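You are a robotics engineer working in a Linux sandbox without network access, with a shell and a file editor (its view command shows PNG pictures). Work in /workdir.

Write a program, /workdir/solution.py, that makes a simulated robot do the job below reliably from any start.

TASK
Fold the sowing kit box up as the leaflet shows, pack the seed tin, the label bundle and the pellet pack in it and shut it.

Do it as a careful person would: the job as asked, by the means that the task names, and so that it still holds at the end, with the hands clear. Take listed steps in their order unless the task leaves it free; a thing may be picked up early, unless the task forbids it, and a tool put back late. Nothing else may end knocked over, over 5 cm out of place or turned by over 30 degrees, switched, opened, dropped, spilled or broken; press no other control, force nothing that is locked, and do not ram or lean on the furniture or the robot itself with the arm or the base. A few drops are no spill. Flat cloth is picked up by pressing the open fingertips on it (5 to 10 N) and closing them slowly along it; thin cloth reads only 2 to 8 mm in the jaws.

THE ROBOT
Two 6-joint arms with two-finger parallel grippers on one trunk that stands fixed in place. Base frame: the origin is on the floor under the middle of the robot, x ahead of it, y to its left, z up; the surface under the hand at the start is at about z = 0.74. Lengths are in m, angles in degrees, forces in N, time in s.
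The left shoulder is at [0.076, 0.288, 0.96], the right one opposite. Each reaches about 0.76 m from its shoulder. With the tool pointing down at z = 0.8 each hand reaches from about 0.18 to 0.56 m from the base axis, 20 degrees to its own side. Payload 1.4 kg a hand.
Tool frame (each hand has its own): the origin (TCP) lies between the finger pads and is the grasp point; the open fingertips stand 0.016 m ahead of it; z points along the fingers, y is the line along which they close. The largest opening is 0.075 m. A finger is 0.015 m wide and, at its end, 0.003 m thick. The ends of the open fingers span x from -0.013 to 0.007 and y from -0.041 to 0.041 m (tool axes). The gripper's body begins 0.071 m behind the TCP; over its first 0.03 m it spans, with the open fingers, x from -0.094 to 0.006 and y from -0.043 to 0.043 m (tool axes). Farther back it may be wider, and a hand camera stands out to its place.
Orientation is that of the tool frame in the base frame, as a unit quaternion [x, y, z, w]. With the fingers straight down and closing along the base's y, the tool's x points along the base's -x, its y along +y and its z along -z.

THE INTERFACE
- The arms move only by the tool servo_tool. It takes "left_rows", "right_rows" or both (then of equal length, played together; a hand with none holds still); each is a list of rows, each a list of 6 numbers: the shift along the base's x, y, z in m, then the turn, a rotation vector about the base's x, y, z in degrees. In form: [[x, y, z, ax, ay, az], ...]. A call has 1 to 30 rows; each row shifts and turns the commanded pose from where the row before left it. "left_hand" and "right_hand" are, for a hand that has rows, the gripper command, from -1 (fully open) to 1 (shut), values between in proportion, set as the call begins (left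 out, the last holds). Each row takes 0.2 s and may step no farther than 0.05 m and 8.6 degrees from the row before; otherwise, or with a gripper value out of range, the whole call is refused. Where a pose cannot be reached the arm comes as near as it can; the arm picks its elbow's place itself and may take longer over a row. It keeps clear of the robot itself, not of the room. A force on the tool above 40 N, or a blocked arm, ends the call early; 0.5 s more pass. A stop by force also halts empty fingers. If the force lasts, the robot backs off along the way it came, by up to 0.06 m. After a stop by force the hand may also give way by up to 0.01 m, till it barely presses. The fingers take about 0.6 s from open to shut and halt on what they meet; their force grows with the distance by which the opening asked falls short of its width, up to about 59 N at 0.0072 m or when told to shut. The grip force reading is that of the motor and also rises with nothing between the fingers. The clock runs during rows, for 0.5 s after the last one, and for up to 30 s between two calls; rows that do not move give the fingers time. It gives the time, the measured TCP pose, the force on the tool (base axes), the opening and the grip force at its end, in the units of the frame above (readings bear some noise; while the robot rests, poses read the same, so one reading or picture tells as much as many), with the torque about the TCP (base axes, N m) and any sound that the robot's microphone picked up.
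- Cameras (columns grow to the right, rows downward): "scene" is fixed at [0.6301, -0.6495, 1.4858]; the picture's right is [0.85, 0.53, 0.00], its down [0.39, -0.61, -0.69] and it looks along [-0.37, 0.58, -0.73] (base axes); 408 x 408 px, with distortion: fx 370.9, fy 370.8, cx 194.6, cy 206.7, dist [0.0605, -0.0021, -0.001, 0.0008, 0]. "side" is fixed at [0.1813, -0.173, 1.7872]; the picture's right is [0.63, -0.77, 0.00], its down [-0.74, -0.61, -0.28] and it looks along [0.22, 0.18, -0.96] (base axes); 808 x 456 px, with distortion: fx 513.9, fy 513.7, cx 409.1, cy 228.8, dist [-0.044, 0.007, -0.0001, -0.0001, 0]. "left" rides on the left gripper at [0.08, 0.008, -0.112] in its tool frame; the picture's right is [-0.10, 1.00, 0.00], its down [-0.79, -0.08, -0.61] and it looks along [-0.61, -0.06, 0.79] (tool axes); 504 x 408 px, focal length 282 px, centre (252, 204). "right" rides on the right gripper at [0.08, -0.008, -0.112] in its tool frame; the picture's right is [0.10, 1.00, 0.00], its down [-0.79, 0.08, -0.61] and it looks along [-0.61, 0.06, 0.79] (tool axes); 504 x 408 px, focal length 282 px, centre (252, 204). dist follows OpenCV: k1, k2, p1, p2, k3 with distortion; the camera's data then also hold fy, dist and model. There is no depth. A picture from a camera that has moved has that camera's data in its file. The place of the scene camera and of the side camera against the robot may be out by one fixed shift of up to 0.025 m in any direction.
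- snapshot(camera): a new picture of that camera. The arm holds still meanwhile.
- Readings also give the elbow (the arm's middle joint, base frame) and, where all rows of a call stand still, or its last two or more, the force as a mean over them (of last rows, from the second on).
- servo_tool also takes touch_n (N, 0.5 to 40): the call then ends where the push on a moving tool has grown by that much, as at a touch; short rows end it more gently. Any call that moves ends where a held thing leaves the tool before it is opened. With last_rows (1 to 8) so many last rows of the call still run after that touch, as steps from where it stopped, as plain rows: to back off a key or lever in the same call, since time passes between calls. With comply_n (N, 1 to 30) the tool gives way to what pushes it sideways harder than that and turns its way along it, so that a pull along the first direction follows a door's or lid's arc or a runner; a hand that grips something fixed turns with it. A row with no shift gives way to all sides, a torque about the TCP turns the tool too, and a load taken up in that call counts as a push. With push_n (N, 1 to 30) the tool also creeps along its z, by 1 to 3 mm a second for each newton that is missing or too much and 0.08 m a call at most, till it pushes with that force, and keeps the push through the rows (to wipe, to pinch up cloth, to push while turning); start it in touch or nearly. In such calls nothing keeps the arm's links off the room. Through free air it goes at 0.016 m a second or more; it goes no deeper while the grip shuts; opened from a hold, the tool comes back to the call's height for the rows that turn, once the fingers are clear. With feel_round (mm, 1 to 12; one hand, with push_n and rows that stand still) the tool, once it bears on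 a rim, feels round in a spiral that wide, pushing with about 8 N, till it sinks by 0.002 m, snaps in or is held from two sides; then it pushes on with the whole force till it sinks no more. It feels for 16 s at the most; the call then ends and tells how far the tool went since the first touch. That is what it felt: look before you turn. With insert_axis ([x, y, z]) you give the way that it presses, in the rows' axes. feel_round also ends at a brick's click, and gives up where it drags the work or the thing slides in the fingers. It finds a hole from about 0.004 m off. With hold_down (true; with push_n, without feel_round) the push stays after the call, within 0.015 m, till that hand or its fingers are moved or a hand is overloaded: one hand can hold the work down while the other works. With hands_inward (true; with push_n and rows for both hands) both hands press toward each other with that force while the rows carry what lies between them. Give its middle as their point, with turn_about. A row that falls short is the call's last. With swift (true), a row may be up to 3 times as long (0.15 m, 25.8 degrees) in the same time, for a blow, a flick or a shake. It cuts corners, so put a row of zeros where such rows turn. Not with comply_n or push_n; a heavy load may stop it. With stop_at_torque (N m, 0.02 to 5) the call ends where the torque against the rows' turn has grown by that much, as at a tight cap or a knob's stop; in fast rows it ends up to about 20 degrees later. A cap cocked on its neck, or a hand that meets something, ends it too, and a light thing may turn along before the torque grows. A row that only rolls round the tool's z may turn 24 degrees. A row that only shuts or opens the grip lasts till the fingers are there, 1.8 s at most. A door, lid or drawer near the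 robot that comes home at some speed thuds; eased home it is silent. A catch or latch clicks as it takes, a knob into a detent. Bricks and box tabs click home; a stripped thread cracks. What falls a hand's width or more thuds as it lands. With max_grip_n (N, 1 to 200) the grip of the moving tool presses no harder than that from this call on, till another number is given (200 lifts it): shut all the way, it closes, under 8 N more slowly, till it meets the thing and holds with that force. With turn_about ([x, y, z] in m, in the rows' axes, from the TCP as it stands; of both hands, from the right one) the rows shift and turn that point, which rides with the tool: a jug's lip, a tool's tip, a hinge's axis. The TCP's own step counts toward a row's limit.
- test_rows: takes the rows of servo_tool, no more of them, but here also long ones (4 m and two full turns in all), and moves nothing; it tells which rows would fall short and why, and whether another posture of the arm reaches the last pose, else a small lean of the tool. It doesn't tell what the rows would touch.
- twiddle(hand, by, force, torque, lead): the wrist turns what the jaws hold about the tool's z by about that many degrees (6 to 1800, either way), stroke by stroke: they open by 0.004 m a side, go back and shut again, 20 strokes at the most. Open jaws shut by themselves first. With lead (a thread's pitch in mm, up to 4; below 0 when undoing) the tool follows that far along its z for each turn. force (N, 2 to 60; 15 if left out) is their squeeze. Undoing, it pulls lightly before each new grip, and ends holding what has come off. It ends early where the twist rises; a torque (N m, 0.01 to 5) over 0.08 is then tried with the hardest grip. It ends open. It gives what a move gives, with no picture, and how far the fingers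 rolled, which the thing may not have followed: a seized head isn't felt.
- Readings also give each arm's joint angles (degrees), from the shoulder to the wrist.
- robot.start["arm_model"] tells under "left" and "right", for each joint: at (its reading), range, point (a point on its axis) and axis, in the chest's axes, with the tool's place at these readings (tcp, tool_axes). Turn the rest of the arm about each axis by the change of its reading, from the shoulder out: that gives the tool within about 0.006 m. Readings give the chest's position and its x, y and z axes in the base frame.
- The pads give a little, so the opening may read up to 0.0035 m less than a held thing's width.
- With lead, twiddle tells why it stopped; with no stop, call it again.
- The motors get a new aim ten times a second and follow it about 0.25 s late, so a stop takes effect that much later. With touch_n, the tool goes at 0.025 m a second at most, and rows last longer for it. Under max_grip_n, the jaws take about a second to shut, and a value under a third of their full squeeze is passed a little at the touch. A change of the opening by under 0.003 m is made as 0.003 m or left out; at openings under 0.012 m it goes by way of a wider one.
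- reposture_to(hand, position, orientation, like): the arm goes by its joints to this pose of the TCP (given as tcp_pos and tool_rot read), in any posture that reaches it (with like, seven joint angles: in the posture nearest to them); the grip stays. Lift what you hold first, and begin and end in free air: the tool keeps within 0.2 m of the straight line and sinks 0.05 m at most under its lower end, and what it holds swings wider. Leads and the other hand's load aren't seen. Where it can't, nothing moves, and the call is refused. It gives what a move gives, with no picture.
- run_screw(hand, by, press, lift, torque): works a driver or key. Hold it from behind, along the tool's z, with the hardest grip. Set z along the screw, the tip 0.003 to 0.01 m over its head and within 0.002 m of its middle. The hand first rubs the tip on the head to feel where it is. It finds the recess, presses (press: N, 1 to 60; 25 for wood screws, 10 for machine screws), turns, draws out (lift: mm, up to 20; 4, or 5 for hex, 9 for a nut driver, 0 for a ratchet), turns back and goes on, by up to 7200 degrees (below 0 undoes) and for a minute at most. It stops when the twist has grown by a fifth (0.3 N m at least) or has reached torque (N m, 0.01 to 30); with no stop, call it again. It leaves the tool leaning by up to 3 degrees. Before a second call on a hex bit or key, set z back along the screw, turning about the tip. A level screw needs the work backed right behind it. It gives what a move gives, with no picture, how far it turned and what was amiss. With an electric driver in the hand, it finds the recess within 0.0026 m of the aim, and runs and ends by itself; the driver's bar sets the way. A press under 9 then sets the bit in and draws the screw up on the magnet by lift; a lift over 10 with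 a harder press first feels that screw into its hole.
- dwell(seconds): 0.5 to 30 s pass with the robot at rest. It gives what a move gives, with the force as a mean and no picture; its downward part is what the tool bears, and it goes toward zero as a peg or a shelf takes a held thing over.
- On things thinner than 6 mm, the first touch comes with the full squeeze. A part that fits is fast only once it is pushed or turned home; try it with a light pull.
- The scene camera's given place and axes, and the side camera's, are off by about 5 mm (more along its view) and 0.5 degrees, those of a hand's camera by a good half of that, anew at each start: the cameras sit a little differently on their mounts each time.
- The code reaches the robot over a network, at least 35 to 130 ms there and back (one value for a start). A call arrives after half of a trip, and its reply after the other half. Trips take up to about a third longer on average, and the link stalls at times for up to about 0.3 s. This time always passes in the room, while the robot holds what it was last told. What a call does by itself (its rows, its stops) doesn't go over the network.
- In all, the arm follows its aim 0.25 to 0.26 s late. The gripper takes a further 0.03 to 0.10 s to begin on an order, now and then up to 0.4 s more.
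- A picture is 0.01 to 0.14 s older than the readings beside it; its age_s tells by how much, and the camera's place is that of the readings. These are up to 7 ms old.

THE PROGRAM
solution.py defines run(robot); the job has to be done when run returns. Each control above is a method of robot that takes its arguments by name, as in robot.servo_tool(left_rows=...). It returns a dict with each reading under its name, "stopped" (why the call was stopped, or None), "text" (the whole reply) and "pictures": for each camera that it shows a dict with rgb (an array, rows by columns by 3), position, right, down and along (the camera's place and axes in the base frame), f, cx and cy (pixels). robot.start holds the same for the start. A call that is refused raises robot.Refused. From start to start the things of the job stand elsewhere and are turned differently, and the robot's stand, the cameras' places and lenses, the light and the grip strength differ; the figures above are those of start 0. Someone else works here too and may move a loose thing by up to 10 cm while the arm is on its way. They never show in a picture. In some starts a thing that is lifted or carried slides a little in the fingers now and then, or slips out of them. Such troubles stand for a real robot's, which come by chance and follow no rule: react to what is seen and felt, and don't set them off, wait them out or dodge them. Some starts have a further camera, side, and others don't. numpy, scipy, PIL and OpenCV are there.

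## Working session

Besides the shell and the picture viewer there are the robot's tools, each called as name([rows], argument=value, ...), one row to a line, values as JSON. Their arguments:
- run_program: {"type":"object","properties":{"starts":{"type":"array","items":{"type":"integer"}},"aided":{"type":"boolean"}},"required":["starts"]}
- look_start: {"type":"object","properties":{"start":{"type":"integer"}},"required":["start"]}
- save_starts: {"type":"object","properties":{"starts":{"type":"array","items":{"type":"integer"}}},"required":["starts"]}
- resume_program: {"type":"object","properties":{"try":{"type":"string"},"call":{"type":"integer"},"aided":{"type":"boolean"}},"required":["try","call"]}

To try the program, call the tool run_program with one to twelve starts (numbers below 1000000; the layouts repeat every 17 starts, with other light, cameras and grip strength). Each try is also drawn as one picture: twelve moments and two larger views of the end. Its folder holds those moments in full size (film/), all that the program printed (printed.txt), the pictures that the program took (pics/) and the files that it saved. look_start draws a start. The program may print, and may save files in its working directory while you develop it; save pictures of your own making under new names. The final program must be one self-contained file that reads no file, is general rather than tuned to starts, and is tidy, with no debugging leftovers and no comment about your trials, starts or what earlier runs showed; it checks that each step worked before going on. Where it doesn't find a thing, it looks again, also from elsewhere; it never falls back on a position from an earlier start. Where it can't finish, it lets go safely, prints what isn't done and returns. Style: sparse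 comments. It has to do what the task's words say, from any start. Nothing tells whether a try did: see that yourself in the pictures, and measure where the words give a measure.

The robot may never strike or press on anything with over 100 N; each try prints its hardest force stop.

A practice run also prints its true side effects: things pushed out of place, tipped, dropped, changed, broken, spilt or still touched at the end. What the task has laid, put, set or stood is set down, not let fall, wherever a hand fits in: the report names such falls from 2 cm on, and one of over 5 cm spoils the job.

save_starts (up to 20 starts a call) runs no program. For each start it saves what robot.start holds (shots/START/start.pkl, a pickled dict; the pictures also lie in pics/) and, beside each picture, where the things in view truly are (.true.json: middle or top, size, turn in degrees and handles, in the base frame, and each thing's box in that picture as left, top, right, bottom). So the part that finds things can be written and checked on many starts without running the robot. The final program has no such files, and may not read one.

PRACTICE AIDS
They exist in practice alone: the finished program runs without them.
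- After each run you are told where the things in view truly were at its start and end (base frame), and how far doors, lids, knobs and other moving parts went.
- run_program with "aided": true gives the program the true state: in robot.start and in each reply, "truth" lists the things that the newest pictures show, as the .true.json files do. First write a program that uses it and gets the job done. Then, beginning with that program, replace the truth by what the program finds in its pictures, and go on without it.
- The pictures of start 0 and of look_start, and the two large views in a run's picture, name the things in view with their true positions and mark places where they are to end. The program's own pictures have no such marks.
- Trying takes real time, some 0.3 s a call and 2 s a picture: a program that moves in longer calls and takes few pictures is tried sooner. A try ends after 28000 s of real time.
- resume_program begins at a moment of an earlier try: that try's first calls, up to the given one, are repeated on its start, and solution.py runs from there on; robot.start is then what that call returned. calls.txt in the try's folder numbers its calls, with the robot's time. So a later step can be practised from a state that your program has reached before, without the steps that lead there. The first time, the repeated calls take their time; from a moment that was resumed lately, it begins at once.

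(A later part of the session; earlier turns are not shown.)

```bash
cd /workdir && W=200 ./seg 086_start35 664 696; echo; grep -h "^lid " runs/086_start*/out.txt | cut -c1-150; for s in 34 35 36 37 42 43 46 47 49 50; do grep -A60 "STEP fold the back wall up 1" runs/086_start$s/out.txt | grep -m1 LOOK | cut -c1-140; done
```

```text
#665 L[-19 420 241] w0 f[1 0 0]
#666 R[4 -29 77] w0 f[1 0 0]
#667 R[3 -28 16] w0 f[-1 1 -2]
#668 R[-2 -32 5] w0 f[1 -1 -6]  box 387 -41 0.2
#669 R[-4 -34 3] w0 f[1 0 -18]
#670 L[-1 279 80] w0 f[0 0 0]  box 387 -41 0.1
#671 L[-1 278 40] w0 f[2 1 -2]
#672 L[-1 246 36] w0 f[-1 0 0]
#673 L[0 244 47] w0 f[-2 -1 1] R[-5 -34 3] w0 f[0 0 -16] | err 0 0 [-1 -1 4] slid [0 1 0] ff [0 0 0.1] felt [0 0.4 0.8]
#674 L[-1 236 70] w0 f[-1 -1 1] R[-5 -33 4] w0 f[-1 -1 -14] L=2 | err 5 5 [-1 0 1] slid [-1 1 0] ff [0 -0.1 0.2] felt [-0.7 0.8 1.3]
#675 L[-3 227 88] w0 f[-1 0 0] R[-5 -34 4] w0 f[1 0 -15] L=3 | err 10 10 [1 -2 1] ff [0 -0.1 0.2] felt [-0.3 0.6 1.4]
#676 L[-2 213 106] w0 f[-2 -1 1] R[-5 -34 4] w0 f[-1 0 -15] L=4 LF=58 box 387 -41 0.0 | err 15 16 [0 1 -1] slid [-1 0 0] ff [0 -0.2 0.3] felt [0.2 0.2 0.9]
#677 L[-1 200 120] w0 f[-2 -1 1] R[-5 -33 3] w0 f[1 0 -16] L=6 | err 26 26 [-1 1 0] slid [-1 1 0] ff [0 -0.4 0.4] felt [-0.1 0.3 1.2]
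#678 L[-2 185 129] w0 f[-3 -2 1] R[-5 -34 4] w0 f[0 -1 -15] L=7 | err 35 35 [0 0 -1] ff [0 -0.5 0.4] felt [-0.3 0.6 1.3]
#679 L[-2 166 131] w0 f[-1 -1 0] R[-4 -35 4] w0 f[0 0 -16] L=9 RLW=103 | err 44 44 [1 -1 -2] ff [0 -0.7 0.5] felt [0.3 -0.7 0.5]
#680 L[-1 145 129] w0 f[-1 -1 0] R[-5 -33 4] w0 f[0 0 -14] | err 54 55 [-1 2 -1] slid [-1 1 0] ff [0 -0.9 0.5] felt [0.7 -0.9 0.3]
#681 L[-3 127 123] w0 f[-1 -1 0] R[-5 -33 4] w0 f[0 0 -15] | err 65 65 [1 0 0] slid [-1 2 0] ff [0 -1.1 0.5] felt [-0.1 0.4 0.6]
#682 L[-2 110 117] w0 f[1 -1 -1] R[-5 -34 4] w0 f[2 0 -16] | err 76 75 [0 -1 -2] ff [0 -1.4 0.4] felt [-0.1 -0.1 0.4]
#683 L[0 94 106] w0 f[0 -1 0] R[-5 -34 4] w0 f[1 -1 -15] BW=77 box 387 -41 0.1 | err 87 87 [-1 1 -1] slid [0 1 0] ff [0 -1.7 0.3] felt [0 -1.3 -0.1]
#684 L[-1 82 90] w0 f[0 -2 -1] R[-6 -32 4] w0 f[1 -1 -14] BW=86 L=5 | err 100 101 [-1 1 1] slid [-1 2 0] ff [0 -2.1 0.1] felt [0 -1.2 0]
#685 L[1 77 73] w0 f[0 -7 2] R[-5 -33 4] w0 f[1 0 -14] BW=91 L=0 RBE=92 | err 118 108 [-2 -9 9] slid [-1 2 0] ff [0 -2.5 -0.3] felt [0.1 -5.9 0.1]
#686 L[0 75 73] w0 f[-1 -11 1] R[-5 -31 4] w0 f[-1 6 -16] L=1 LBE=97 RBE=96 | err 120 112 [-1 -8 8] slid [-1 4 0] ff [0 -2.5 -0.4] felt [0.4 -10.2 0]
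#687 L[1 71 80] w0 f[-1 -9 -1] R[-5 -30 4] w0 f[0 7 -16] L=6 LBE=103 RBE=102 | err 120 117 [-3 -3 2] slid [-1 5 0] ff [0 -2.5 -0.4] felt [-0.5 -10 0.1]
#688 L[-4 67 87] w0 f[1 -8 -2] R[-5 -30 4] w0 f[1 5 -15] L=10 LBE=106 | err 120 120 [2 1 -5] slid [0 5 0] ff [0 -2.5 -0.4] felt [-0.2 -9.3 -0.9]
#689 L[0 282 41] w0 f[1 1 0] R[-5 -33 4] w0 f[1 0 -16] BW=41 LF=18 LBE=97 RBE=91
#690 R[-9 -34 72] w0 f[0 -1 1] L=0 box 387 -41 0.0
#691 L[-95 243 299] w0 f[0 0 0]  box 387 -41 0.1
#693 R[-67 25 295] w0 f[0 -1 -1]
LOOK #694 t1248 cpu4.0 box 388 -44 -0.5 err 0.7 -2.7 -0.6 FW=90 WT=80 IW=99 BW=41 LF=18(+12) LS=92(-2) LFE=90 LBE=97 LLW=103(-8) RS=92(+3) RFE=90 RBE=91 RLW=103(+4)
STEP pack the seed tin 1
carry seed tin 31.5 right [-0.00 -0.00 1.00] to [352 -54 743] 300
#695 L[-20 419 243] w0 f[0 1 1]
#696 R[129 -239 87] w75 f[0 0 -1]  box 387 -41 0.0

lid flap left 1 0 0 -10 hold right [-0.0 110.0 3.0] [-0.18 -0.18 0.97]
lid left 1 20 hold right [-0.0 -15.0 3.0] [-0.18 -0.18 0.97]
lid left [0.00 0.85 0.53] [-1.00 0.00 0.00] hold right [-20.0 -20.0 3.0] [-0.18 -0.18 0.97]
lid flap left 1 0 0 -25 hold right [0.0 110.0 3.0] [-0.18 -0.18 0.97]
lid left 1 10 hold right [-0.0 -15.0 3.0] [0.00 0.00 1.00]
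lid left [0.00 0.85 0.53] [-0.87 -0.26 0.42] hold right [-0.0 -30.0 3.0] [-0.50 0.00 0.87]
lid flap left 1 0 0 -25 hold right [0.0 110.0 3.0] [-0.01 -0.26 0.97]
lid left 1 20 hold right [0.0 -15.0 3.0] [-0.19 -0.18 0.97]
lid left [0.00 0.85 0.53] [-1.00 0.00 0.00] hold right [-20.0 -20.0 3.0] [-0.19 -0.18 0.97]
lid flap left 1 0 0 -25 hold right [-0.0 110.0 3.0] [0.00 -0.26 0.97]
lid left 1 20 hold right [-0.0 -15.0 3.0] [-0.18 -0.18 0.97]
lid left [0.00 0.85 0.53] [-1.00 0.00 0.00] hold right [-0.0 -15.0 3.0] [-0.00 -0.50 0.87]
lid flap left 1 0 0 -10 hold right [-0.0 110.0 3.0] [-0.18 -0.19 0.97]
lid left 1 20 hold right [-0.0 -15.0 3.0] [-0.18 -0.19 0.97]
lid left [0.00 0.85 0.53] [-1.00 0.00 0.00] hold right [-20.0 -20.0 3.0] [-0.18 -0.19 0.97]
lid flap left 1 0 0 -10 hold right [-0.0 110.0 3.0] [-0.17 -0.19 0.97]
lid left 1 20 hold right [0.0 -15.0 3.0] [0.00 0.00 1.00]
lid left [0.00 0.85 0.53] [-1.00 0.00 0.00] hold right [-20.0 -20.0 3.0] [-0.17 -0.19 0.97]
lid flap left 1 0 0 -25 hold right [0.0 110.0 3.0] [-0.18 -0.18 0.97]
lid left 1 20 hold right [0.0 -15.0 3.0] [0.00 -0.26 0.97]
lid left [0.00 0.85 0.53] [-1.00 0.00 0.00] hold right [-20.0 -20.0 3.0] [-0.18 -0.18 0.97]
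lid flap left 1 0 0 -10 hold right [-0.0 110.0 3.0] [-0.18 -0.18 0.97]
lid left 1 20 hold right [-0.0 -15.0 3.0] [0.00 -0.26 0.97]
lid left [0.00 0.85 0.53] [-1.00 0.00 0.00] hold right [-0.0 -15.0 3.0] [-0.00 -0.50 0.87]
lid flap left 1 0 0 -10 hold right [0.0 110.0 3.0] [-0.18 -0.18 0.97]
lid left 1 20 hold right [-0.0 -15.0 3.0] [-0.18 -0.18 0.97]
lid left [0.00 0.85 0.53] [-1.00 0.00 0.00] hold right [-0.0 -15.0 3.0] [-0.00 -0.50 0.87]
lid flap left 1 0 0 -25 hold right [-0.0 110.0 3.0] [0.33 -0.37 0.87]
lid left 1 20 hold right [0.0 -15.0 3.0] [-0.01 -0.26 0.97]
lid left [0.00 0.85 0.53] [-1.00 0.00 0.00] hold right [-0.0 -30.0 3.0] [-0.50 0.03 0.87]
lid flap right -1 0 0 -25 hold left [-0.0 110.0 3.0] [0.00 -0.26 0.97]
lid right -1 -20 hold left [-0.0 -15.0 3.0] [-0.00 -0.26 0.97]
lid right [0.00 0.85 0.53] [1.00 -0.00 0.00] hold left [20.0 -20.0 3.0] [0.18 -0.18 0.97]
LOOK #698 t1247 cpu3.7 box 383 -38 -0.4 err 0.2 -1.0 0.3 FW=90 WT=80 IW=99 BW=42(-2) L=0(+3) LF=55(+6) LS=92(-3) LFE=90 LBE=93 LLW=103(-8) R
LOOK #694 t1248 cpu4.0 box 388 -44 -0.5 err 0.7 -2.7 -0.6 FW=90 WT=80 IW=99 BW=41 LF=18(+12) LS=92(-2) LFE=90 LBE=97 LLW=103(-8) RS=92(+3) R
LOOK #772 t1400 cpu4.1 box 385 -39 1.7 err 0.8 -2.2 -0.0 FW=90 WT=80 IW=99 BW=41 L=9(+2) LF=62(+3) LS=92(-2) LFE=90 LBE=99(-2) LLW=103 RS=92
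LOOK #742 t1342 cpu4.0 box 381 -50 0.3 err 2.0 -1.6 0.2 FW=90 WT=79 IW=100 BW=39(-6) L=0(+7) LF=57 LS=92(-3) LFE=90 LBE=97 LLW=103(-7) RS=92
LOOK #916 t1764 cpu4.2 box 379 -40 -3.2 err 0.3 -2.0 0.0 FW=90 WT=79 IW=100 BW=43(-3) L=0(+4) LF=54(+5) LS=91(-3) LFE=90 LBE=93 LLW=102(-8) 
LOOK #737 t1362 cpu3.8 box 386 -40 0.3 err -0.9 0.7 0.1 FW=90 WT=79 IW=100 BW=39(-3) L=0(+4) LF=58(+3) LS=92(-2) LFE=90 LBE=97 LLW=103(-6) R
LOOK #742 t1381 cpu3.5 box 419 -43 0.1 err 0.5 -1.0 0.1 FW=90 WT=80 IW=99 BW=42(-4) L=0(+4) LF=60(+5) LS=92(-2) LFE=90 LBE=97 LLW=103(-8) RS
LOOK #750 t1327 cpu3.3 box 382 -43 3.3 err 0.8 -0.5 0.3 FW=90 WT=80 IW=99 BW=38(-2) L=0(+3) LF=53(+4) LS=92(-4) LFE=90 LBE=96(+6) LLW=103 RS
LOOK #718 t1309 cpu3.8 box 386 60 179.5 err -1.2 1.2 -0.2 FW=90 WT=80 IW=99 BW=42(-3) L=0(+4) LF=58(+3) LS=92(+3) LFE=90 LBE=97 LLW=103 RS=9
```

```bash
cd /workdir && for s in 42 50 36; do echo "=== $s"; awk '/^STEP shut the lid 1/{on=1} on&&/^LOOK/{exit} on' runs/086_start$s/out.txt | grep -A16 -m1 "lid held" | cut -c1-200; done; sed -n 1,120p src/f_two.py
```

```text
=== 42
  lid held -49 -0.1
#1012 R[3 -121 119] w0 f[-1 -0 1] RS=91 box 378 -43 -3.1
#1013 R[5 -81 121] w0 f[-1 -0 1]  box 378 -43 -3.2
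#1014 L[3 62 50] w48 f[-1 -1 -2] R[5 -73 110] w0 f[-1 -0 -0] L=61
      err 0 0 [-1 2 -4] slid [2 -1 0] ff [0.0 0.3 -0.7] felt [0.5 3.2 -2.8]
#1015 L[2 61 50] w48 f[-1 -2 -0] R[6 -67 97] w0 f[1 2 -2] L=62 LF=78 box 376 -45 -3.2
      err 13 15 [-3 -1 0] slid [-1 -4 0] ff [0.0 1.8 -2.1] felt [0.4 4.9 -3.9]
#1016 L[1 61 50] w48 f[-0 -3 -0] R[3 -60 91] w0 f[-0 3 -0] BW=90 LF=98 LBE=93 box 375 -46 -3.9
      err 28 28 [0 -1 -1] slid [-2 -6 0] ff [0.0 4.4 -2.6] felt [0.3 6.6 -3.9]
#1017 L[2 68 58] w48 f[1 -1 -1] R[1 -32 90] w0 f[1 0 -1] BW=88 L=48 LF=73 box 371 -61 -4.1
      err 40 40 [4 -16 -5] slid [-4 -14 0] ff [-0.0 6.7 -1.8] felt [0.6 4.5 -2.1]
#1018 L[2 68 58] w48 f[1 -5 -7] R[2 -27 81] w0 f[0 2 0] BW=91 L=46 LF=69 box 370 -66 -2.8
#1019 L[1 68 58] w48 f[-1 -6 -10] R[1 -26 72] w0 f[0 3 -0] L=47 LF=78 box 370 -69 -3.0
#1020 L[1 68 59] w48 f[1 -6 -10] R[2 -28 62] w0 f[1 4 1] L=50 LF=83
#1021 L[1 69 59] w48 f[3 -9 -14] R[2 -28 53] w0 f[-0 3 2] L=53 LF=88 box 370 -70 -3.0
#1022 L[2 67 55] w48 f[0 -2 -11] R[2 -53 98] w0 f[-1 0 2] L=63 LF=-17
#1023 R[2 -47 98] w0 f[0 5 -0] BW=88 L=69 LF=-34
=== 50
  lid held -49 -1.3
#816 L[2 -85 38] w0 f[-1 -1 -0] R[2 62 51] w48 f[1 -0 -2] L=58
  lid held -51 0.3
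#817 L[6 -120 114] w0 f[-0 0 1]  box 387 52 179.0
#818 L[3 -81 116] w0 f[1 0 1]  box 387 52 179.1
#819 L[3 -73 106] w0 f[1 1 1] R[2 63 50] w48 f[1 -0 -2] BW=90 LF=72 RBE=95
      err 0 0 [-1 3 -1] slid [2 11 0] ff [0.0 0.3 -0.7] felt [-0.4 1.6 -1.4]
#820 L[3 -65 95] w0 f[1 2 -0] R[3 62 50] w48 f[0 -0 -1] BW=89 L=60 LF=90
      err 13 17 [0 -2 2] slid [3 9 0] ff [0.0 1.8 -2.0] felt [-0.0 2.0 -1.6]
#821 L[4 -57 89] w0 f[0 1 -1] R[3 62 50] w48 f[-1 -2 -2] LF=106
      err 31 32 [-1 -1 -0] slid [3 10 0] ff [-0.0 4.9 -2.4] felt [-0.4 4.3 -1.8]
#822 L[5 -42 88] w0 f[1 1 0] R[3 63 54] w48 f[1 -3 -3] BW=91 L=52 LF=108 box 386 56 179.1
      err 40 40 [-2 -11 -3] slid [4 6 0] ff [0.0 6.5 -1.8] felt [-0.3 3.1 -0.4]
#823 L[5 -41 81] w0 f[1 2 1] R[3 64 52] w48 f[-1 -5 -6] L=54 LF=112 box 386 57 179.1
#824 L[5 -41 72] w0 f[-0 3 1] R[3 64 52] w48 f[-0 -4 -6] L=58 LF=116 box 386 58 179.3
#825 L[6 -40 64] w0 f[-1 2 0] R[4 65 52] w48 f[-1 -6 -9] L=62 LF=120 RBE=96 box 387 59 179.3
#826 L[5 -35 54] w0 f[0 2 2] R[3 65 51] w48 f[-1 -4 -11] L=67 LF=129 box 386 64 179.8
=== 36
  lid held -49 0.8
#884 R[-3 -117 113] w0 f[-0 -1 -0]  box 379 -30 4.0
#885 R[1 -77 114] w0 f[-1 0 0]  box 379 -30 3.9
#886 L[3 62 52] w48 f[0 0 -2] R[4 -70 104] w0 f[-0 1 -2] LF=67 LBE=101
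      err 0 0 [-3 -0 -1] slid [-3 13 0] ff [0.0 0.4 -0.7] felt [-0.2 0.3 -0.9]
#887 L[4 63 51] w48 f[-1 -0 -1] R[3 -66 94] w0 f[-0 2 -1] BW=89 L=65 LF=82 LBE=99
      err 14 14 [-2 2 2] slid [-3 14 0] ff [0.0 1.9 -1.9] felt [-0.5 1.8 -1.5]
#888 L[3 63 51] w48 f[-1 -3 -3] R[-0 -56 86] w0 f[0 3 -2] BW=88 L=66 LF=109
      err 29 34 [1 -2 3] slid [-4 14 0] ff [-0.0 4.2 -2.2] felt [-0.3 3.1 -1.0]
#889 L[3 62 53] w48 f[-1 -3 -2] R[-1 -47 88] w0 f[-1 2 1] BW=91 L=59 LF=125
      err 40 40 [2 -7 -3] slid [-4 13 0] ff [-0.0 6.0 -1.6] felt [0.0 3.5 -0.5]
#890 L[2 62 52] w48 f[-1 -5 -5] R[-1 -47 80] w0 f[-0 4 1] L=63 LF=130
#891 L[2 63 51] w48 f[2 -5 -7] R[-1 -46 71] w0 f[0 2 1] L=67 LF=135 LBE=100 box 379 -31 3.7
#892 L[2 63 50] w48 f[1 -5 -9] R[-0 -44 62] w0 f[-1 1 2] L=72 LF=141 LBE=101 box 379 -33 3.2
#893 L[2 64 50] w48 f[1 -6 -10] R[-0 -44 54] w0 f[1 4 1] L=76 LF=143 box 379 -34 3.2
#894 L[2 64 42] w48 f[1 -1 -8] R[-0 -66 99] w0 f[-0 0 1] BW=90 L=92 LF=88 LBE=99
#895 R[3 -39 101] w0 f[-1 0 -0] 

    def stances(self, hand, spots, states, press):
        """Ways to press on the card with shut fingers, the best first: quality, joints, footing, place, axes and corner."""
        places = self.box.world(np.c_[spots, np.full(len(spots), CARD)])
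        q, margin = ik(hand, places[:, None] - apply(UPRIGHT, LOWEST), UPRIGHT)
        spot, i = np.nonzero((margin > 7) & (self.on_table(places) > 0.015)[:, None])
        q = q[spot, i]
        room = np.minimum(np.minimum(margin[spot, i] - 4, 20), self.rooms(hand, q, 0, raised(states)))
        quality = room - 0.3 * spot - 8 * (1 + UPRIGHT[i, 2, 2]) - np.maximum(press - most_press(hand, q, LOWEST[i]), 0)
        best = np.argsort(np.where(room > 3, -quality, np.inf))[:min((room > 3).sum(), 300)]
        return quality[best], q[best], vec(*map(footing, spots))[spot[best]], places[spot[best]], UPRIGHT[i[best]], LOWEST[i[best]]

    def pair(self, works, spots, states, press, push, what):
        """The best way for one hand to work while the other holds against its push.
        Works are (room, cost, hand, joints, aimed joints, width, result)."""
        best, result, holds = -np.inf, None, {}
        works = [(room, cost + self.whim(), *rest) for room, cost, *rest in works]
        for room, cost, hand, q, aims, width, value in sorted(works, key=lambda w: w[1] - worth(w[0]))[:120]:
            other = OTHER[hand]
            if worth(room) - cost <= best:
                break
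            if other not in holds:
                quality, joints, levers, *stance = self.stances(other, spots, states, press)
                aimed = pressing(other, *stance, press, -0.65 * push * (1, 1, 0))
                holds[other] = np.minimum(quality, joint_room(aimed) + 4), arm_spheres(other, joints, 0), arm_spheres(other, aimed, 0), levers, stance
            quality, spheres, aimed, levers, (places, R, corners) = holds[other]
            middle = fk(hand, q)[0].mean(0)
            twist = np.abs(np.cross(middle - places, push)[:, 2]) * 0.085 / levers
            crossed = np.maximum(SIDE[hand] * (places[:, 1] - middle[1]) + 0.04, 0)
            merit = 0.4 * quality - 240 * np.maximum(twist - 0.25, 0) ** 2 - 100 * crossed - 8 - cost
            k = np.flatnonzero(worth(room) + merit > best)
            if len(k):
                way = np.vstack([q, *[moved(hand, q[n], 0.06 * EZ) for n in (0, len(q) // 2)]])
                gap = np.minimum(sphere_gap(arm_spheres(hand, way, width), spheres[k]).min(0) - 0.012,
                                 sphere_gap(arm_spheres(hand, aims, width), aimed[k]).min(0) + 0.002)
                total = worth(np.minimum(500 * gap, room)) + merit[k]
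                if total.max() > best:
                    best, i = total.max(), k[np.argmax(total)]
                    result = value, (other, places[i], R[i], corners[i], press)
        if result is None:
            raise OutOfReach(f'no way to reach {what} with both hands')
        return result

    def hold(self, hand, place, R, point, press):
        arms = self.arms
        self.travel(hand, solve(hand, place + 0.07 * EZ, R, point), 0)
        lead = arms.settle(hand, place + 0.008 * EZ, R, point, 0.003)
        arms.move(hand, solve(hand, place + lead, R, point, -3 * EZ), step=0.004)
        place = np.r_[arms.point(hand, point)[:2], place[2]]
        arms.move(hand, pressing(hand, place, R, point, press), step=0.012)
        self.holder = hand, place, R, point, press
        self.held_at = arms.point(hand, point)

    def let_go(self):
        if not self.holder:
            return
        hand, place, R, point, _ = self.holder
        self.holder = None
        place = np.r_[self.arms.point(hand, point)[:2], place[2]]
        self.arms.move(hand, [solve(hand, place + h * EZ, R, point) for h in (0, 0.02, 0.07)], step=0.02)

    def slid(self):
        hand, _, _, point, _ = self.holder
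        return (self.arms.point(hand, point) - self.held_at) * (1, 1, 0)

    def bear(self, hand, path, push, width=None, share=0.65, **options):
        """Moves the working hand while the holding one takes up its push."""
        other, place, R, corner, press = self.holder
        paths = {hand: path, other: [pressing(other, place, R, corner, press, -share * push * (1, 1, 0))]}
        self.arms.run(paths, None if width is None else {hand: width}, **{'step': 0.012, **options})

    def follow(self, hand, places, R, point, forces, widths=None, limit=14, stride=0.008, free=None, **options):
        """Leads a point of the tool along places on the box, a stride ahead of where it has got to.
        Along the free directions it keeps up the force and lets the card decide the place."""
        arms = self.arms
        way = np.r_[0, np.cumsum(np.linalg.norm(np.diff(places, axis=0), axis=1))]
        lead, felt, goal, stuck, off = np.zeros(6), forces[0], 0, 0, np.zeros(3)
        for _ in range(int(2 * way[-1] / stride) + 6):
            aim = solve(hand, places[goal] + off + self.slid(), R[goal], point[goal], forces[goal]) + lead
            self.bear(hand, [aim], felt, None if widths is None else widths[goal], **options)
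            here, felt = arms.point(hand, point[goal]) - self.slid(), arms.force(hand, point[goal])
            at = np.argmin(np.linalg.norm(places - here, axis=1))
            say('      err', goal, at, fmt((places[goal] - here) @ self.box.axes * 1e3, 0), 'slid', fmt(self.slid() @ self.box.axes * 1e3, 0), 'ff', fmt(forces[goal] @ self.box.axes), 'felt', fmt(felt @ self.box.axes))
            stuck += np.linalg.norm(felt) > limit or -felt[2] > most_press(hand, arms.joints(hand), point[goal]) - 1
            if way[at] > way[-1] - 0.0015 or stuck > 1:
                break
            if not stuck:
                if free is not None:
                    off = free[at] * np.clip(free[at] @ (here - places[at]), -0.008, 0.008)
                lead += 0.75 * (solve(hand, places[goal] + off + self.slid(), R[goal], point[goal]) - arms.joints(hand))
                goal = min(np.searchsorted(way, way[at] + stride), len(way) - 1)
        return at

    def touching(self, box, name, spot, R, shape):
        """Where the tool must be to touch the outer face of a panel with its nose over a spot; and the point that touches."""
        outline, (axes, t) = PANELS[name][3], box.frames()[name]
        local = axes.T @ R
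        p = np.r_[spot, 0] - local @ shape[0]
        points = p[:, None] + shape @ np.swapaxes(local, 1, 2)
        over = ((points[..., :2] > outline.min(0) - 0.007) & (points[..., :2] < outline.max(0) + 0.007)).all(-1)
        depth = np.where(over, points[..., 2], -1)
        p[:, 2] -= depth.max(1)
        weight = np.exp((depth - depth.max(1, keepdims=True)) / 0.0005)
        return p @ axes.T + t, (weight @ shape) / weight.sum(1, keepdims=True)

    def pushing(self, box, creases, place):
        """The force at a place that holds these creases as the box has them."""
        levers = [np.cross(axis, place - point) for point, axis in map(box.hinge, creases)]
        moments = [self.box.spring(n, box.angles[n]) for n in creases]
        return np.linalg.lstsq(np.r_[levers, 0.006 * np.eye(3)], np.r_[moments, 0, 0, 0], rcond=None)[0]

    def take_hold(self, stance):
        self.park(OTHER[stance[0]])
        self.hold(*stance)

    def push(self, name, states, spot, spots, press=20, limit=14, tilts=(0, 15, 30, 42), seconds=0):
        """Pushes a panel through these states with shut fingers."""
        box, arms = self.box, self.arms
        angles = vec(*[s.angles[name] for s in states])
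        way = box.hinge(name)[1][2]
```

```bash
cd /workdir && W=230 ./ss 086_start41 | grep -v "^      err" | sed -n '1,200p' | grep -n "STEP\|carry\|held\|TROUBLE\|pull\|REACH\|SURVEY\|SEARCH\|pack" | cut -c1-200 | head -90
```

```text
3:SURVEY #22 t54 cpu7.5 box 415 300 26.8 err 1.6 -0.2 -0.2  ed tin[1 -1] bundle[3 -2]1 t pack[1 -1]0
5:STEP put the seed tin aside 1
6:carry seed tin 27.0 right [-0.00 -0.00 1.00] to [460 -300 740] 315
7:HOVER #25 t66 cpu0.1 box 415 300 26.8 err 1.6 -0.2 -0.2  ed tin[0 -2] bundle[3 -2]1 t pack[1 -1]0
8:  held 51.8
10:STEP put the pellet pack aside 1
11:carry pellet pack 13.8 right [-0.48 0.14 0.87] to [340 -300 740] 180
12:HOVER #49 t112 cpu0.1 box 414 300 26.7 err 1.4 0.4 -0.3  ed tin[5 -1] bundle[3 -2]1 t pack[4 -1]1
13:  held 44.0
14:LOOK #68 t147 cpu0.8 box 415 300 26.7 err 1.5 -0.0 -0.3  t pack[11 -1]0
15:STEP slide the box within reach 1
18:TROUBLE stopped in row 12 (right hand): the arm was blocked; the commanded pose is now the measured one
19:LOOK #89 t199 cpu0.8 box 402 216 18.0 err 0.0 -0.0 -0.2  t pack[11 -1]0
20:STEP slide the box within reach 2
22:LOOK #110 t244 cpu0.9 box 397 116 11.2 err 0.7 -0.9 0.1  t pack[11 -1]0
23:STEP slide the box within reach 3
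25:LOOK #133 t284 cpu0.9 box 392 31 6.1 err 0.3 -0.4 -0.1  t pack[11 -1]0
26:STEP slide the box within reach 4
28:LOOK #156 t321 cpu0.8 box 388 -50 0.9 err -0.1 0.0 0.0  t pack[11 -1]0
29:STEP measure the blank 1
31:CALIBRATE #176 t371 cpu1.5 box 388 -51 0.9 err -0.2 -0.6 -0.1  ed tin[5 -1] bundle[3 -2]1 t pack[11 -1]0
33:STEP lift the left side 1
40:LOOK #195 t406 cpu1.3 box 379 -57 0.3 err -1.3 -0.6 0.2 LS=12 t pack[11 -1]0
41:STEP lift the right side 1
48:LOOK #213 t441 cpu1.5 box 381 -60 0.0 err -0.4 -0.4 0.0 LS=13 RS=22(-3) t pack[11 -1]0
49:STEP fold the left side up 1
51:LOOK #249 t510 cpu1.3 box 389 -64 3.9 err -1.4 -0.5 -0.0 LS=96 LFE=-45 LBE=-45 RS=22(-3) t pack[11 -1]0
52:STEP fold the right side up 1
54:LOOK #294 t586 cpu2.4 box 391 -67 3.5 err 1.0 -0.8 -0.2 LS=96 LFE=-45 LBE=-45 RS=98 RFE=-45 RBE=-45 t pack[11 -1]0
55:STEP lift the inner wall 1
61:LOOK #313 t620 cpu2.1 box 387 -86 3.4 err -0.3 0.2 0.3 IW=25(-5) LS=96(+2) LFE=-45 LBE=-45 RS=97 RFE=-45 RBE=-45 t pack[11 -1]0
62:STEP turn the left front ear in 1
64:LOOK #351 t672 cpu2.0 box 387 -85 3.4 err 0.4 0.6 0.2 IW=25(-5) LS=84 LFE=84 LBE=-45 RS=97 RFE=-45? RBE=-45 t pack[11 -1]0
65:STEP turn the right front ear in 1
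67:LOOK #386 t722 cpu1.2 box 387 -85 3.4 err 1.3 0.6 0.2 IW=25(-5) LS=85 LFE=84 LBE=-45 RS=84 RFE=78 RBE=-45 t pack[11 -1]0
68:STEP turn the left back ear in 1
70:LOOK #426 t797 cpu1.8 box 387 -85 3.3 err 0.6 1.6 0.3 IW=25(-4) LS=90 LFE=84 LBE=96 RS=84 RFE=78 RBE=-45 t pack[11 -1]0
71:STEP turn the right back ear in 1
73:LOOK #465 t870 cpu2.0 box 390 -88 1.4 err 0.9 1.0 0.1 IW=25(-4) LS=90 LFE=84 LBE=96 RS=86 RFE=78 RBE=99 t pack[11 -1]0
74:STEP put the seed tin aside 2
75:carry seed tin 27.4 right [-0.00 -0.00 1.00] to [520 -300 740] 315
76:HOVER #469 t882 cpu0.1 box 390 -88 1.4 err 0.9 1.0 0.1 IW=25(-4) LS=90 LFE=84 LBE=96 RS=86 RFE=78 RBE=99 ed tin[1 -2] bundle[3 -2]1 t pack[11 -1]0
77:  held 52.1
78:LOOK #492 t915 cpu1.4 box 389 -89 1.4 err 0.3 0.5 0.1 IW=25(-4) LS=90 LFE=84 LBE=96 RS=86 RFE=78 RBE=99 ed tin[6 0] t pack[11 -1]0
79:STEP put the pellet pack aside 2
80:INSPECT #495 t922 cpu0.2 box 389 -89 1.4 err 0.3 0.5 0.2 IW=25(-4) LS=90 LFE=84 LBE=96 RS=86 RFE=78 RBE=99 ed tin[6 0] bundle[3 -2]1 t pack[1 -4]0
81:pull pellet pack right [-0.00 -0.00 1.00] [330 -303 760] [-52 -85 0]
82:INSPECT #505 t944 cpu0.8 box 389 -89 1.4 err 0.3 0.5 0.2 IW=25(-4) LS=90 LFE=84 LBE=96 RS=86 RFE=78 RBE=99? ed tin[6 0] bundle[3 -2]1 t pack[-458 358]76
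83:LOOK #509 t950 cpu1.4 box 390 -89 1.3 err 0.6 0.5 0.1 IW=25(-4) LS=90 LFE=84 LBE=96 RS=86 RFE=78 RBE=99 ed tin[6 0] t pack[-458 358]76
84:STEP fold the front wall up 1
86:LOOK #540 t999 cpu3.6 box 390 -90 1.9 err -0.3 1.4 0.1 FW=47(-6) WT=1(+3) IW=26(+8) LS=88(-5) LFE=85(-2) LBE=96 RS=84(+3) RFE=81(-4) RBE=98 ed tin[6 0] t pack[-458 358]76
87:STEP push the left side upright 1
89:LOOK #557 t1039 cpu1.8 box 391 -88 1.5 err 0.9 3.1 -0.3 FW=46(-5) WT=1(+3) IW=26(+8) LS=92(-5) LFE=88(+6) LBE=96 RS=84(+3) RFE=81(-4) RBE=98 ed tin[6 0] t pack[-458 358]76
90:STEP push the right side upright 1
92:LOOK #580 t1081 cpu1.1 box 384 -94 0.0 err -1.0 -2.0 0.0 FW=45(-4) WT=1(+3) IW=26(+8) LS=92(-5) LFE=88(+6) LBE=96 RS=92(+2) RFE=88 RBE=98 ed tin[6 0] t pack[-458 358]76
93:STEP roll the front wall over the ears 1
96:LOOK #627 t1148 cpu4.9 box 386 -95 0.1 err -0.7 0.6 0.1 FW=90 WT=76(+4) IW=103(-3) LS=92(-3) LFE=90 LBE=96 RS=92(+3) RFE=90 RBE=98 ed tin[6 0] t pack[-458 358]76
97:STEP slide the box within reach 5
99:LOOK #644 t1179 cpu1.3 box 386 -44 0.8 err 0.8 -1.6 -0.1 FW=90 WT=74(+6) IW=105(-5) LS=92(-3) LFE=90 LBE=96 RS=92(+3) RFE=90 RBE=98 ed tin[6 0] t pack[-458 358]76
100:STEP lift the left lid wing 1
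107:LOOK #662 t1213 cpu1.8 box 384 -43 1.6 err 0.6 -1.1 0.3 FW=90 WT=74(+6) IW=105(-5) LS=92(-3) LFE=90 LBE=96 LLW=18 RS=92?(+3) RFE=90? RBE=98 ed tin[6 0] t pack[-458 358]76
108:STEP lift the right lid wing 1
115:LOOK #682 t1251 cpu1.7 box 384 -43 1.4 err 1.5 -1.3 0.2 FW=90 WT=74(+6) IW=105(-5) LS=92(-3) LFE=90 LBE=96 LLW=18 RS=92(+3) RFE=90 RBE=98 RLW=22(-6) ed tin[6 0] t pack[-458 358]76
116:STEP lift the lid flap 1
122:LOOK #700 t1286 cpu1.2 box 383 -41 1.5 err 1.0 -1.4 0.2 FW=90 WT=74(+6) IW=105(-5) LF=22 LS=92(-3) LFE=90 LBE=96 LLW=18 RS=92(+3) RFE=90 RBE=98 RLW=22(-6) ed tin[6 0] t pack[-458 358]76
123:STEP fold the left lid wing in 1
125:LOOK #730 t1351 cpu1.0 box 379 -47 -3.0 err 0.5 -0.9 0.0 FW=90 WT=74(+6) IW=105(-5) LF=22 LS=92(-3) LFE=90 LBE=96 LLW=103(-8) RS=92?(+3) RFE=90? RBE=98 RLW=22(-6) ed tin[6 0] t pack[-458 358]76
126:STEP fold the right lid wing in 1
128:LOOK #776 t1429 cpu1.9 box 382 -48 -1.3 err 1.5 -2.5 -0.0 FW=90 WT=74(+6) IW=105(-5) LF=21 LS=92(-3) LFE=90? LBE=96 LLW=103(-8) RS=92(+3) RFE=90 RBE=98 RLW=104(+2) ed tin[6 0] t pack[-458 358]76
129:STEP fold the lid flap in 1
131:LOOK #800 t1468 cpu1.8 box 381 -46 -1.3 err 1.4 1.2 -0.1 FW=90? WT=74(+6) IW=105?(-5) LF=61 LS=92(-3) LFE=90 LBE=96 LLW=103(-8) RS=92(+3) RFE=90? RBE=98 RLW=104(+2) ed tin[6 0] t pack[-458 358]76
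132:STEP lift the lid 1
134:LOOK #829 t1516 cpu3.7 box 381 -47 -1.3 err 0.6 0.8 -0.0 FW=90 WT=74(+6) IW=105(-5) BW=18(-4) L=-0(+4) LF=61 LS=92(-3) LFE=90 LBE=96 LLW=103(-8) RS=92?(+3) RFE=90? RBE=98 RLW=104(+2) ed tin[6 0] t
135:STEP fold the back wall up 1
137:LOOK #870 t1575 cpu4.2 box 382 -56 -2.2 err 1.0 -2.7 -0.2 FW=90 WT=74(+6) IW=105(-5) BW=44(-5) L=0(+6) LF=57(+2) LS=92(-3) LFE=90 LBE=96 LLW=103(-8) RS=92(+3) RFE=90 RBE=98 RLW=103(+2) ed tin[6 0]
138:STEP pack the seed tin 1
139:carry seed tin 32.5 right [-0.00 -0.00 1.00] to [346 -65 743] 278
140:HOVER #874 t1587 cpu0.1 box 382 -56 -2.2 err 1.0 -2.7 -0.2 FW=90 WT=74(+6) IW=105(-5) BW=44?(-5) L=0(+6) LF=57(+2) LS=92(-3) LFE=90 LBE=96? LLW=103(-8) RS=92(+3) RFE=90 RBE=98 RLW=103?(+2) ed tin[
141:  held 51.8
142:LOOK #896 t1622 cpu0.9 box 382 -53 -2.1 err 1.1 -1.1 -0.0 FW=90 WT=74(+6) IW=105(-5) BW=44?(-5) L=0(+6) LF=57(+2) LS=92(-3) LFE=90 LBE=96 LLW=103(-8) RS=92(+3) RFE=90 RBE=98? RLW=103(+2) ed tin[-0
143:STEP pack the label bundle 1
144:carry label bundle -8.1 left [-0.39 0.63 0.67] to [480 340 740] 180
145:HOVER #900 t1631 cpu0.1 box 382 -53 -2.1 err 1.1 -1.1 0.1 FW=90 WT=74(+6) IW=105(-5) BW=44(-5) L=0(+6) LF=57(+2) LS=92?(-3) LFE=90? LBE=96 LLW=103?(-8) RS=92(+3) RFE=90 RBE=98 RLW=103(+2) ed tin[-
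146:  held 20.0
147:LOOK #922 t1670 cpu1.4 box 382 -53 -2.1 err 1.1 -0.7 0.0 FW=90 WT=74(+6) IW=105(-5) BW=44(-5) L=0(+6) LF=57(+2) LS=92(-3) LFE=90 LBE=96 LLW=103(-8) RS=92?(+3) RFE=90 RBE=98 RLW=103(+2) ed tin[-0 8
148:STEP pack the label bundle 2
149:carry label bundle 17.6 left [-0.26 0.00 0.97] to [388 -21 743] 178
150:HOVER #926 t1678 cpu0.1 box 382 -53 -2.1 err 1.1 -0.7 0.1 FW=90 WT=74(+6) IW=105(-5) BW=44(-5) L=0(+6) LF=57(+2) LS=92?(-3) LFE=90 LBE=96? LLW=103(-8) RS=92?(+3) RFE=90? RBE=98 RLW=103(+2) ed tin[
151:  held 20.0
152:LOOK #947 t1722 cpu1.5 box 382 -52 -2.0 err 1.1 0.4 0.1 FW=90 WT=74(+6) IW=105(-5) BW=44(-5) L=0(+6) LF=57(+2) LS=92(-3) LFE=90 LBE=96 LLW=103(-8) RS=92?(+3) RFE=90 RBE=98 RLW=103(+2) ed tin[-0 9]
```

```bash
cd /workdir && W=210 ./seg 086_start41 596 646 | grep -v "^      err" | cut -c1-200; sed -n '/def roll_front/,/def lift_edge/p' src/f_two.py
```

```text
#596 L[1 56 5] w0 f[2 -4 -14] R[-2 -127 57] w56 f[-1 0 1] FW=66 | err 13 13 [0 0 -1] slid [0 -1 0] ff [0 1.3 0.0] felt [0.2 1.6 4.0]
#597 L[1 56 4] w0 f[2 -4 -14] R[-2 -118 59] w56 f[0 0 0] FW=73 | err 17 17 [0 0 -1] slid [0 -1 0] ff [0 1.5 0.0] felt [0 1.9 3.6]
#598 L[1 56 5] w0 f[2 -3 -14] R[-1 -108 59] w56 f[-2 0 0] FW=81 WT=2 IW=27 | err 21 21 [-1 -1 -1] slid [0 -1 0] ff [0 1.7 -1.0] felt [-0.4 1.8 2.8]
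#599 L[1 56 5] w0 f[2 -4 -13] R[-1 -100 58] w56 f[1 1 0] FW=87 LFE=90 RFE=90 | err 24 24 [0 0 -1] slid [0 -1 0] ff [0 2.5 -1.9] felt [-0.4 2.8 1.6]
#600 L[1 56 5] w0 f[2 -5 -14] R[-1 -92 56] w56 f[0 3 -1] FW=90 WT=7 IW=36 | err 27 27 [-1 0 0] slid [0 -1 0] ff [0 3.6 -2.9] felt [-0.4 3.7 0.6]
#601 L[1 55 5] w0 f[2 -8 -14] R[-1 -87 53] w56 f[-2 5 -4] FW=91 WT=12 IW=47 box 386 -95 -0.1 | err 32 30 [-1 3 1] slid [0 -2 0] ff [0 4.9 -4.8] felt [-0.5 6 -1.8]
#602 L[0 55 5] w0 f[1 -5 -11] R[-1 -84 47] w56 f[0 5 -7] WT=25 IW=54 | err 38 37 [-1 4 1] slid [0 -2 0] ff [0 4.2 -7.2] felt [-0.7 6.5 -4.3]
#603 L[-1 54 5] w0 f[3 -8 -15] R[-3 -73 42] w52 f[-1 3 -5] WT=43 IW=52 box 387 -95 -0.1 | err 42 43 [-1 -1 1] slid [0 -3 0] ff [0 3.8 -7.0] felt [-0.9 5 -3.2]
#604 L[0 55 5] w0 f[3 -8 -15] R[-3 -58 37] w41 f[0 1 -3] FW=90 WT=52 IW=56 | err 48 48 [1 -8 -1] slid [0 -2 0] ff [0 3.3 -6.1] felt [-1 2.6 -1.3]
#605 L[0 55 5] w0 f[3 -5 -13] R[-3 -60 33] w35 f[0 0 -4] WT=62 IW=61 box 387 -95 -0.2 | err 53 52 [1 -3 -3] slid [0 -2 0] ff [0 3 -5.3] felt [-0.9 3 -1.8]
#606 L[0 55 5] w0 f[4 -6 -13] R[-3 -61 27] w32 f[0 1 -5] WT=67 IW=68 box 387 -95 -0.1 | err 56 55 [0 -2 -2] slid [0 -2 0] ff [0 2.8 -4.8] felt [-0.7 3.2 -2.4]
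#607 L[0 56 5] w0 f[3 -5 -13] R[-3 -63 21] w29 f[2 3 -6] WT=70 IW=77 box 387 -96 -0.1 | err 59 58 [1 -1 -1] slid [0 -2 0] ff [0 2.6 -4.3] felt [-0.7 3.1 -2.3]
#608 L[0 56 5] w0 f[4 -7 -14] R[-3 -63 18] w29 f[2 1 -4] WT=72 IW=79 | err 60 60 [1 -2 1] slid [0 -2 0] ff [0 2.5 -4.1] felt [-0.6 2.8 -1.6]
#609 L[0 57 4] w0 f[0 -3 -12] R[-2 -75 17] w8 f[-1 -2 -5] WT=68 IW=112 box 387 -96 0.0
#610 R[-2 -75 17] w8 f[-1 -1 -4]
#611 R[-2 -75 17] w8 f[-1 0 -6]
  squeezed 8.4
#612 R[-2 -75 17] w9 f[-1 0 -5]
#613 R[-2 -75 17] w9 f[0 -1 -4]
#614 L[0 57 4] w0 f[1 -4 -12] R[-3 -74 16] w9 f[-1 3 -6] WT=71 IW=109
#615 L[1 57 4] w0 f[0 -2 -12] R[-2 -75 16] w11 f[1 3 -10] FW=91 WT=76 IW=104
#616 L[1 57 4] w0 f[0 -2 -13] R[-3 -76 16] w14 f[0 3 -12] WT=78 IW=102
#617 L[1 57 4] w0 f[1 -3 -13] R[-3 -77 16] w17 f[-1 4 -12] WT=79
#618 L[1 57 4] w0 f[1 -2 -12] R[-3 -78 15] w19 f[0 5 -10] IW=101 heard: click, click
#619 R[-4 -79 18] w19 f[-1 2 -7] BW=1
#620 R[-2 -82 14] w25 f[1 1 -2] FW=90 WT=77 IW=103 BW=0
#621 R[-2 -90 19] w59 f[-1 0 -5] WT=76
#622 R[-6 -91 76] w60 f[-1 0 0]
#623 L[0 52 71] w0 f[0 0 2]
#624 L[-69 120 235] w0 f[0 0 1]
#626 R[-73 -132 230] w0 f[-1 -1 0]
LOOK #627 t1148 cpu4.9 box 386 -95 0.1 err -0.7 0.6 0.1 FW=90 WT=76(+4) IW=103(-3) LS=92(-3) LFE=90 LBE=96 RS=92(+3) RFE=90 RBE=98 ed tin[6 0] t pack[-458 358]76
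STEP slide the box within reach 5
tow right [-1 55 0] [-0.00 -0.00 1.00]
#628 L[-20 478 249] w0 f[0 0 -1]
#629 R[-7 -83 87] w40 f[0 0 0]
#630 R[-5 -83 27] w40 f[1 1 -1]
#631 R[-5 -76 29] w40 f[1 -1 0]
#632 R[-3 -75 30] w40 f[1 1 -1]
#633 R[-2 -73 32] w40 f[0 0 0]
#634 R[-2 -74 32] w9 f[0 0 -1] IW=104 box 387 -95 0.2
#635 R[-2 -74 32] w9 f[0 0 0]
#636 R[-3 -73 33] w9 f[0 1 0] WT=75 IW=105 BW=1 box 385 -42 0.9 tilt1
#637 R[-3 -73 33] w9 f[1 1 0]
#638 R[-2 -72 31] w35 f[0 0 0] WT=74 BW=0 box 385 -42 0.9
#639 R[-2 -72 31] w35 f[0 0 0]
#640 R[-4 -73 87] w35 f[-1 0 0]
#641 R[-66 -15 230] w0 f[-1 -1 0]
#643 L[-61 238 236] w0 f[0 1 1]
LOOK #644 t1179 cpu1.3 box 386 -44 0.8 err 0.8 -1.6 -0.1 FW=90 WT=74(+6) IW=105(-5) LS=92(-3) LFE=90 LBE=96 RS=92(+3) RFE=90 RBE=98 ed tin[6 0] t pack[-458 358]76
STEP lift the left lid wing 1
lift left lid wing left -1 -7 42 [-74.0 211.0 3.0]
#645 R[-31 -350 238] w0 f[0 0 0]
#646 L[-101 199 60] w56 f[0 0 0]
    def roll_front(self, holds):
        """Rolls the wall over the ears, squeezes it shut and rocks it, lightly held, till its tabs drop into their slots."""
        arms, box = self.arms, self.box
        whole, over = self.roll_path()
        _, places, rolls, points, widths, forces = whole
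        rocked = self.front(90, 180), box.world(vec(0, -0.078, 0.022)), 20, TIP * EZ, 0.02, -6 * EZ
        path = [np.array([*a[::10], last]) for a, last in zip(whole, rocked)]
        works = [(w[0], 4 * w[1], *w[2:]) for w in self.astride_works(-EY, *path, FRONT + ['left front ear', 'right front ear', 'base'])]
        (hand, flip, lean), stance = self.pair(works, holds, path[0], 14, path[5][3], 'the front wall')
        say('roll', hand, flip, lean, 'hold', stance[0], fmt(self.box.local(stance[1]) * 1e3), fmt(-stance[2][:, 2] @ self.box.axes, 2))
        self.take_hold(stance)
        self.righted = set()
        R, point = self.astride_tool(-EY, rolls, points, flip, lean)
        self.come_to(hand, places[0] - 0.027 * box.axes[:, 1] + 0.004 * EZ, R[0], point[0], widths[0])
        at = self.follow(hand, places, R, point, forces, widths, limit=18, max_grip_n=22)
        if over[at] < 108:
            back = np.arange(at, -1, -5)
            self.leave(hand, places[back], R[back], point[back], WIDE)
            return
        place = box.world(vec(0, -0.0732, np.clip(arms.point(hand, NOSE)[2] - TABLE, 0.017, 0.022))) + self.slid()
        self.bear(hand, [solve(hand, place, R[-1], NOSE, -2 * EZ)] * 5, np.zeros(3), 0, max_grip_n=50)
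        squeezed = arms.jaws(hand, 0, 50)
        say('  squeezed', round(squeezed * 1e3, 1))
        if 0.004 < squeezed < 0.025:
            self.rock(hand)
        place, axes = arms.point(hand, NOSE), arms.pose(hand)[1]
        arms.move(hand, [solve(hand, place, axes, NOSE)] * 3, 0.06, max_grip_n=200)
        arms.move(hand, solve(hand, place + 0.07 * EZ, rot(box.hinge('front wall')[1], -10) @ R[-1], NOSE), step=0.015)
        self.box = box.bent(ROLLED)

    def rock(self, hand):
        """Leans the jaws inward with the rolled wall in them, which draws its inner half down."""
        arms, axis, pivot = self.arms, self.box.hinge('front wall')[1], NOSE - 0.017 * EZ
        place, R = arms.point(hand, pivot), arms.pose(hand)[1]
        arms.jaws(hand, 0, 32)
        for roll in (5, 10, 15, 20, 24, 28):
            self.bear(hand, [solve(hand, place, rot(axis, roll) @ R, pivot, -min(roll / 1.5, 8) * EZ)] * 2, np.zeros(3))
            if arms.clicks > 1:
                break
        arms.move(hand, solve(hand, place, rot(axis, roll) @ R, pivot, -2 * EZ))
        arms.move(hand, arms.aimed(hand), arms.width(hand) + 0.005, max_grip_n=200)

    def seat_front(self):
        """Presses on top of the rolled wall, so that its tabs click home."""
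        if self.attempt > 1:
            self.roll_front(INSIDE)
        for x in (0, -0.045, 0.045):
            if self.arms.clicks < 2:
                self.let_go()
                self.press_wall(self.box.world(vec(x, -0.072, 0.052)))

    def press_wall(self, place):
        box, options = self.box, []
        for hand, azimuth, tilt, spin in itertools.product(HANDS, range(0, 360, 45), (0, 10, 20), (90, 270)):
            R = box.axes @ leaning(azimuth, tilt, spin)
            q, margin = ik(hand, place - R @ NOSE, R)
            keywords = dict(width=0, other=arm_spheres(OTHER[hand], PARK[OTHER[hand]], WIDE))
            options.append((0.3 * tilt + max(25 - most_press(hand, q, NOSE), 0), hand, q[None], margin, keywords, (hand, R)))
        hand, R = self.choose(options, 'the top of the front wall')
        self.take_hold((hand, place, R, NOSE, 6))
        for press in (12, 19, 26):
            self.arms.move(hand, pressing(hand, self.holder[1], R, NOSE, press), step=0.012)

    def overhang(self, name):
        return -self.on_table(self.box.world(edge_of(name)))

    def lift_edge(self, name, spots):
```

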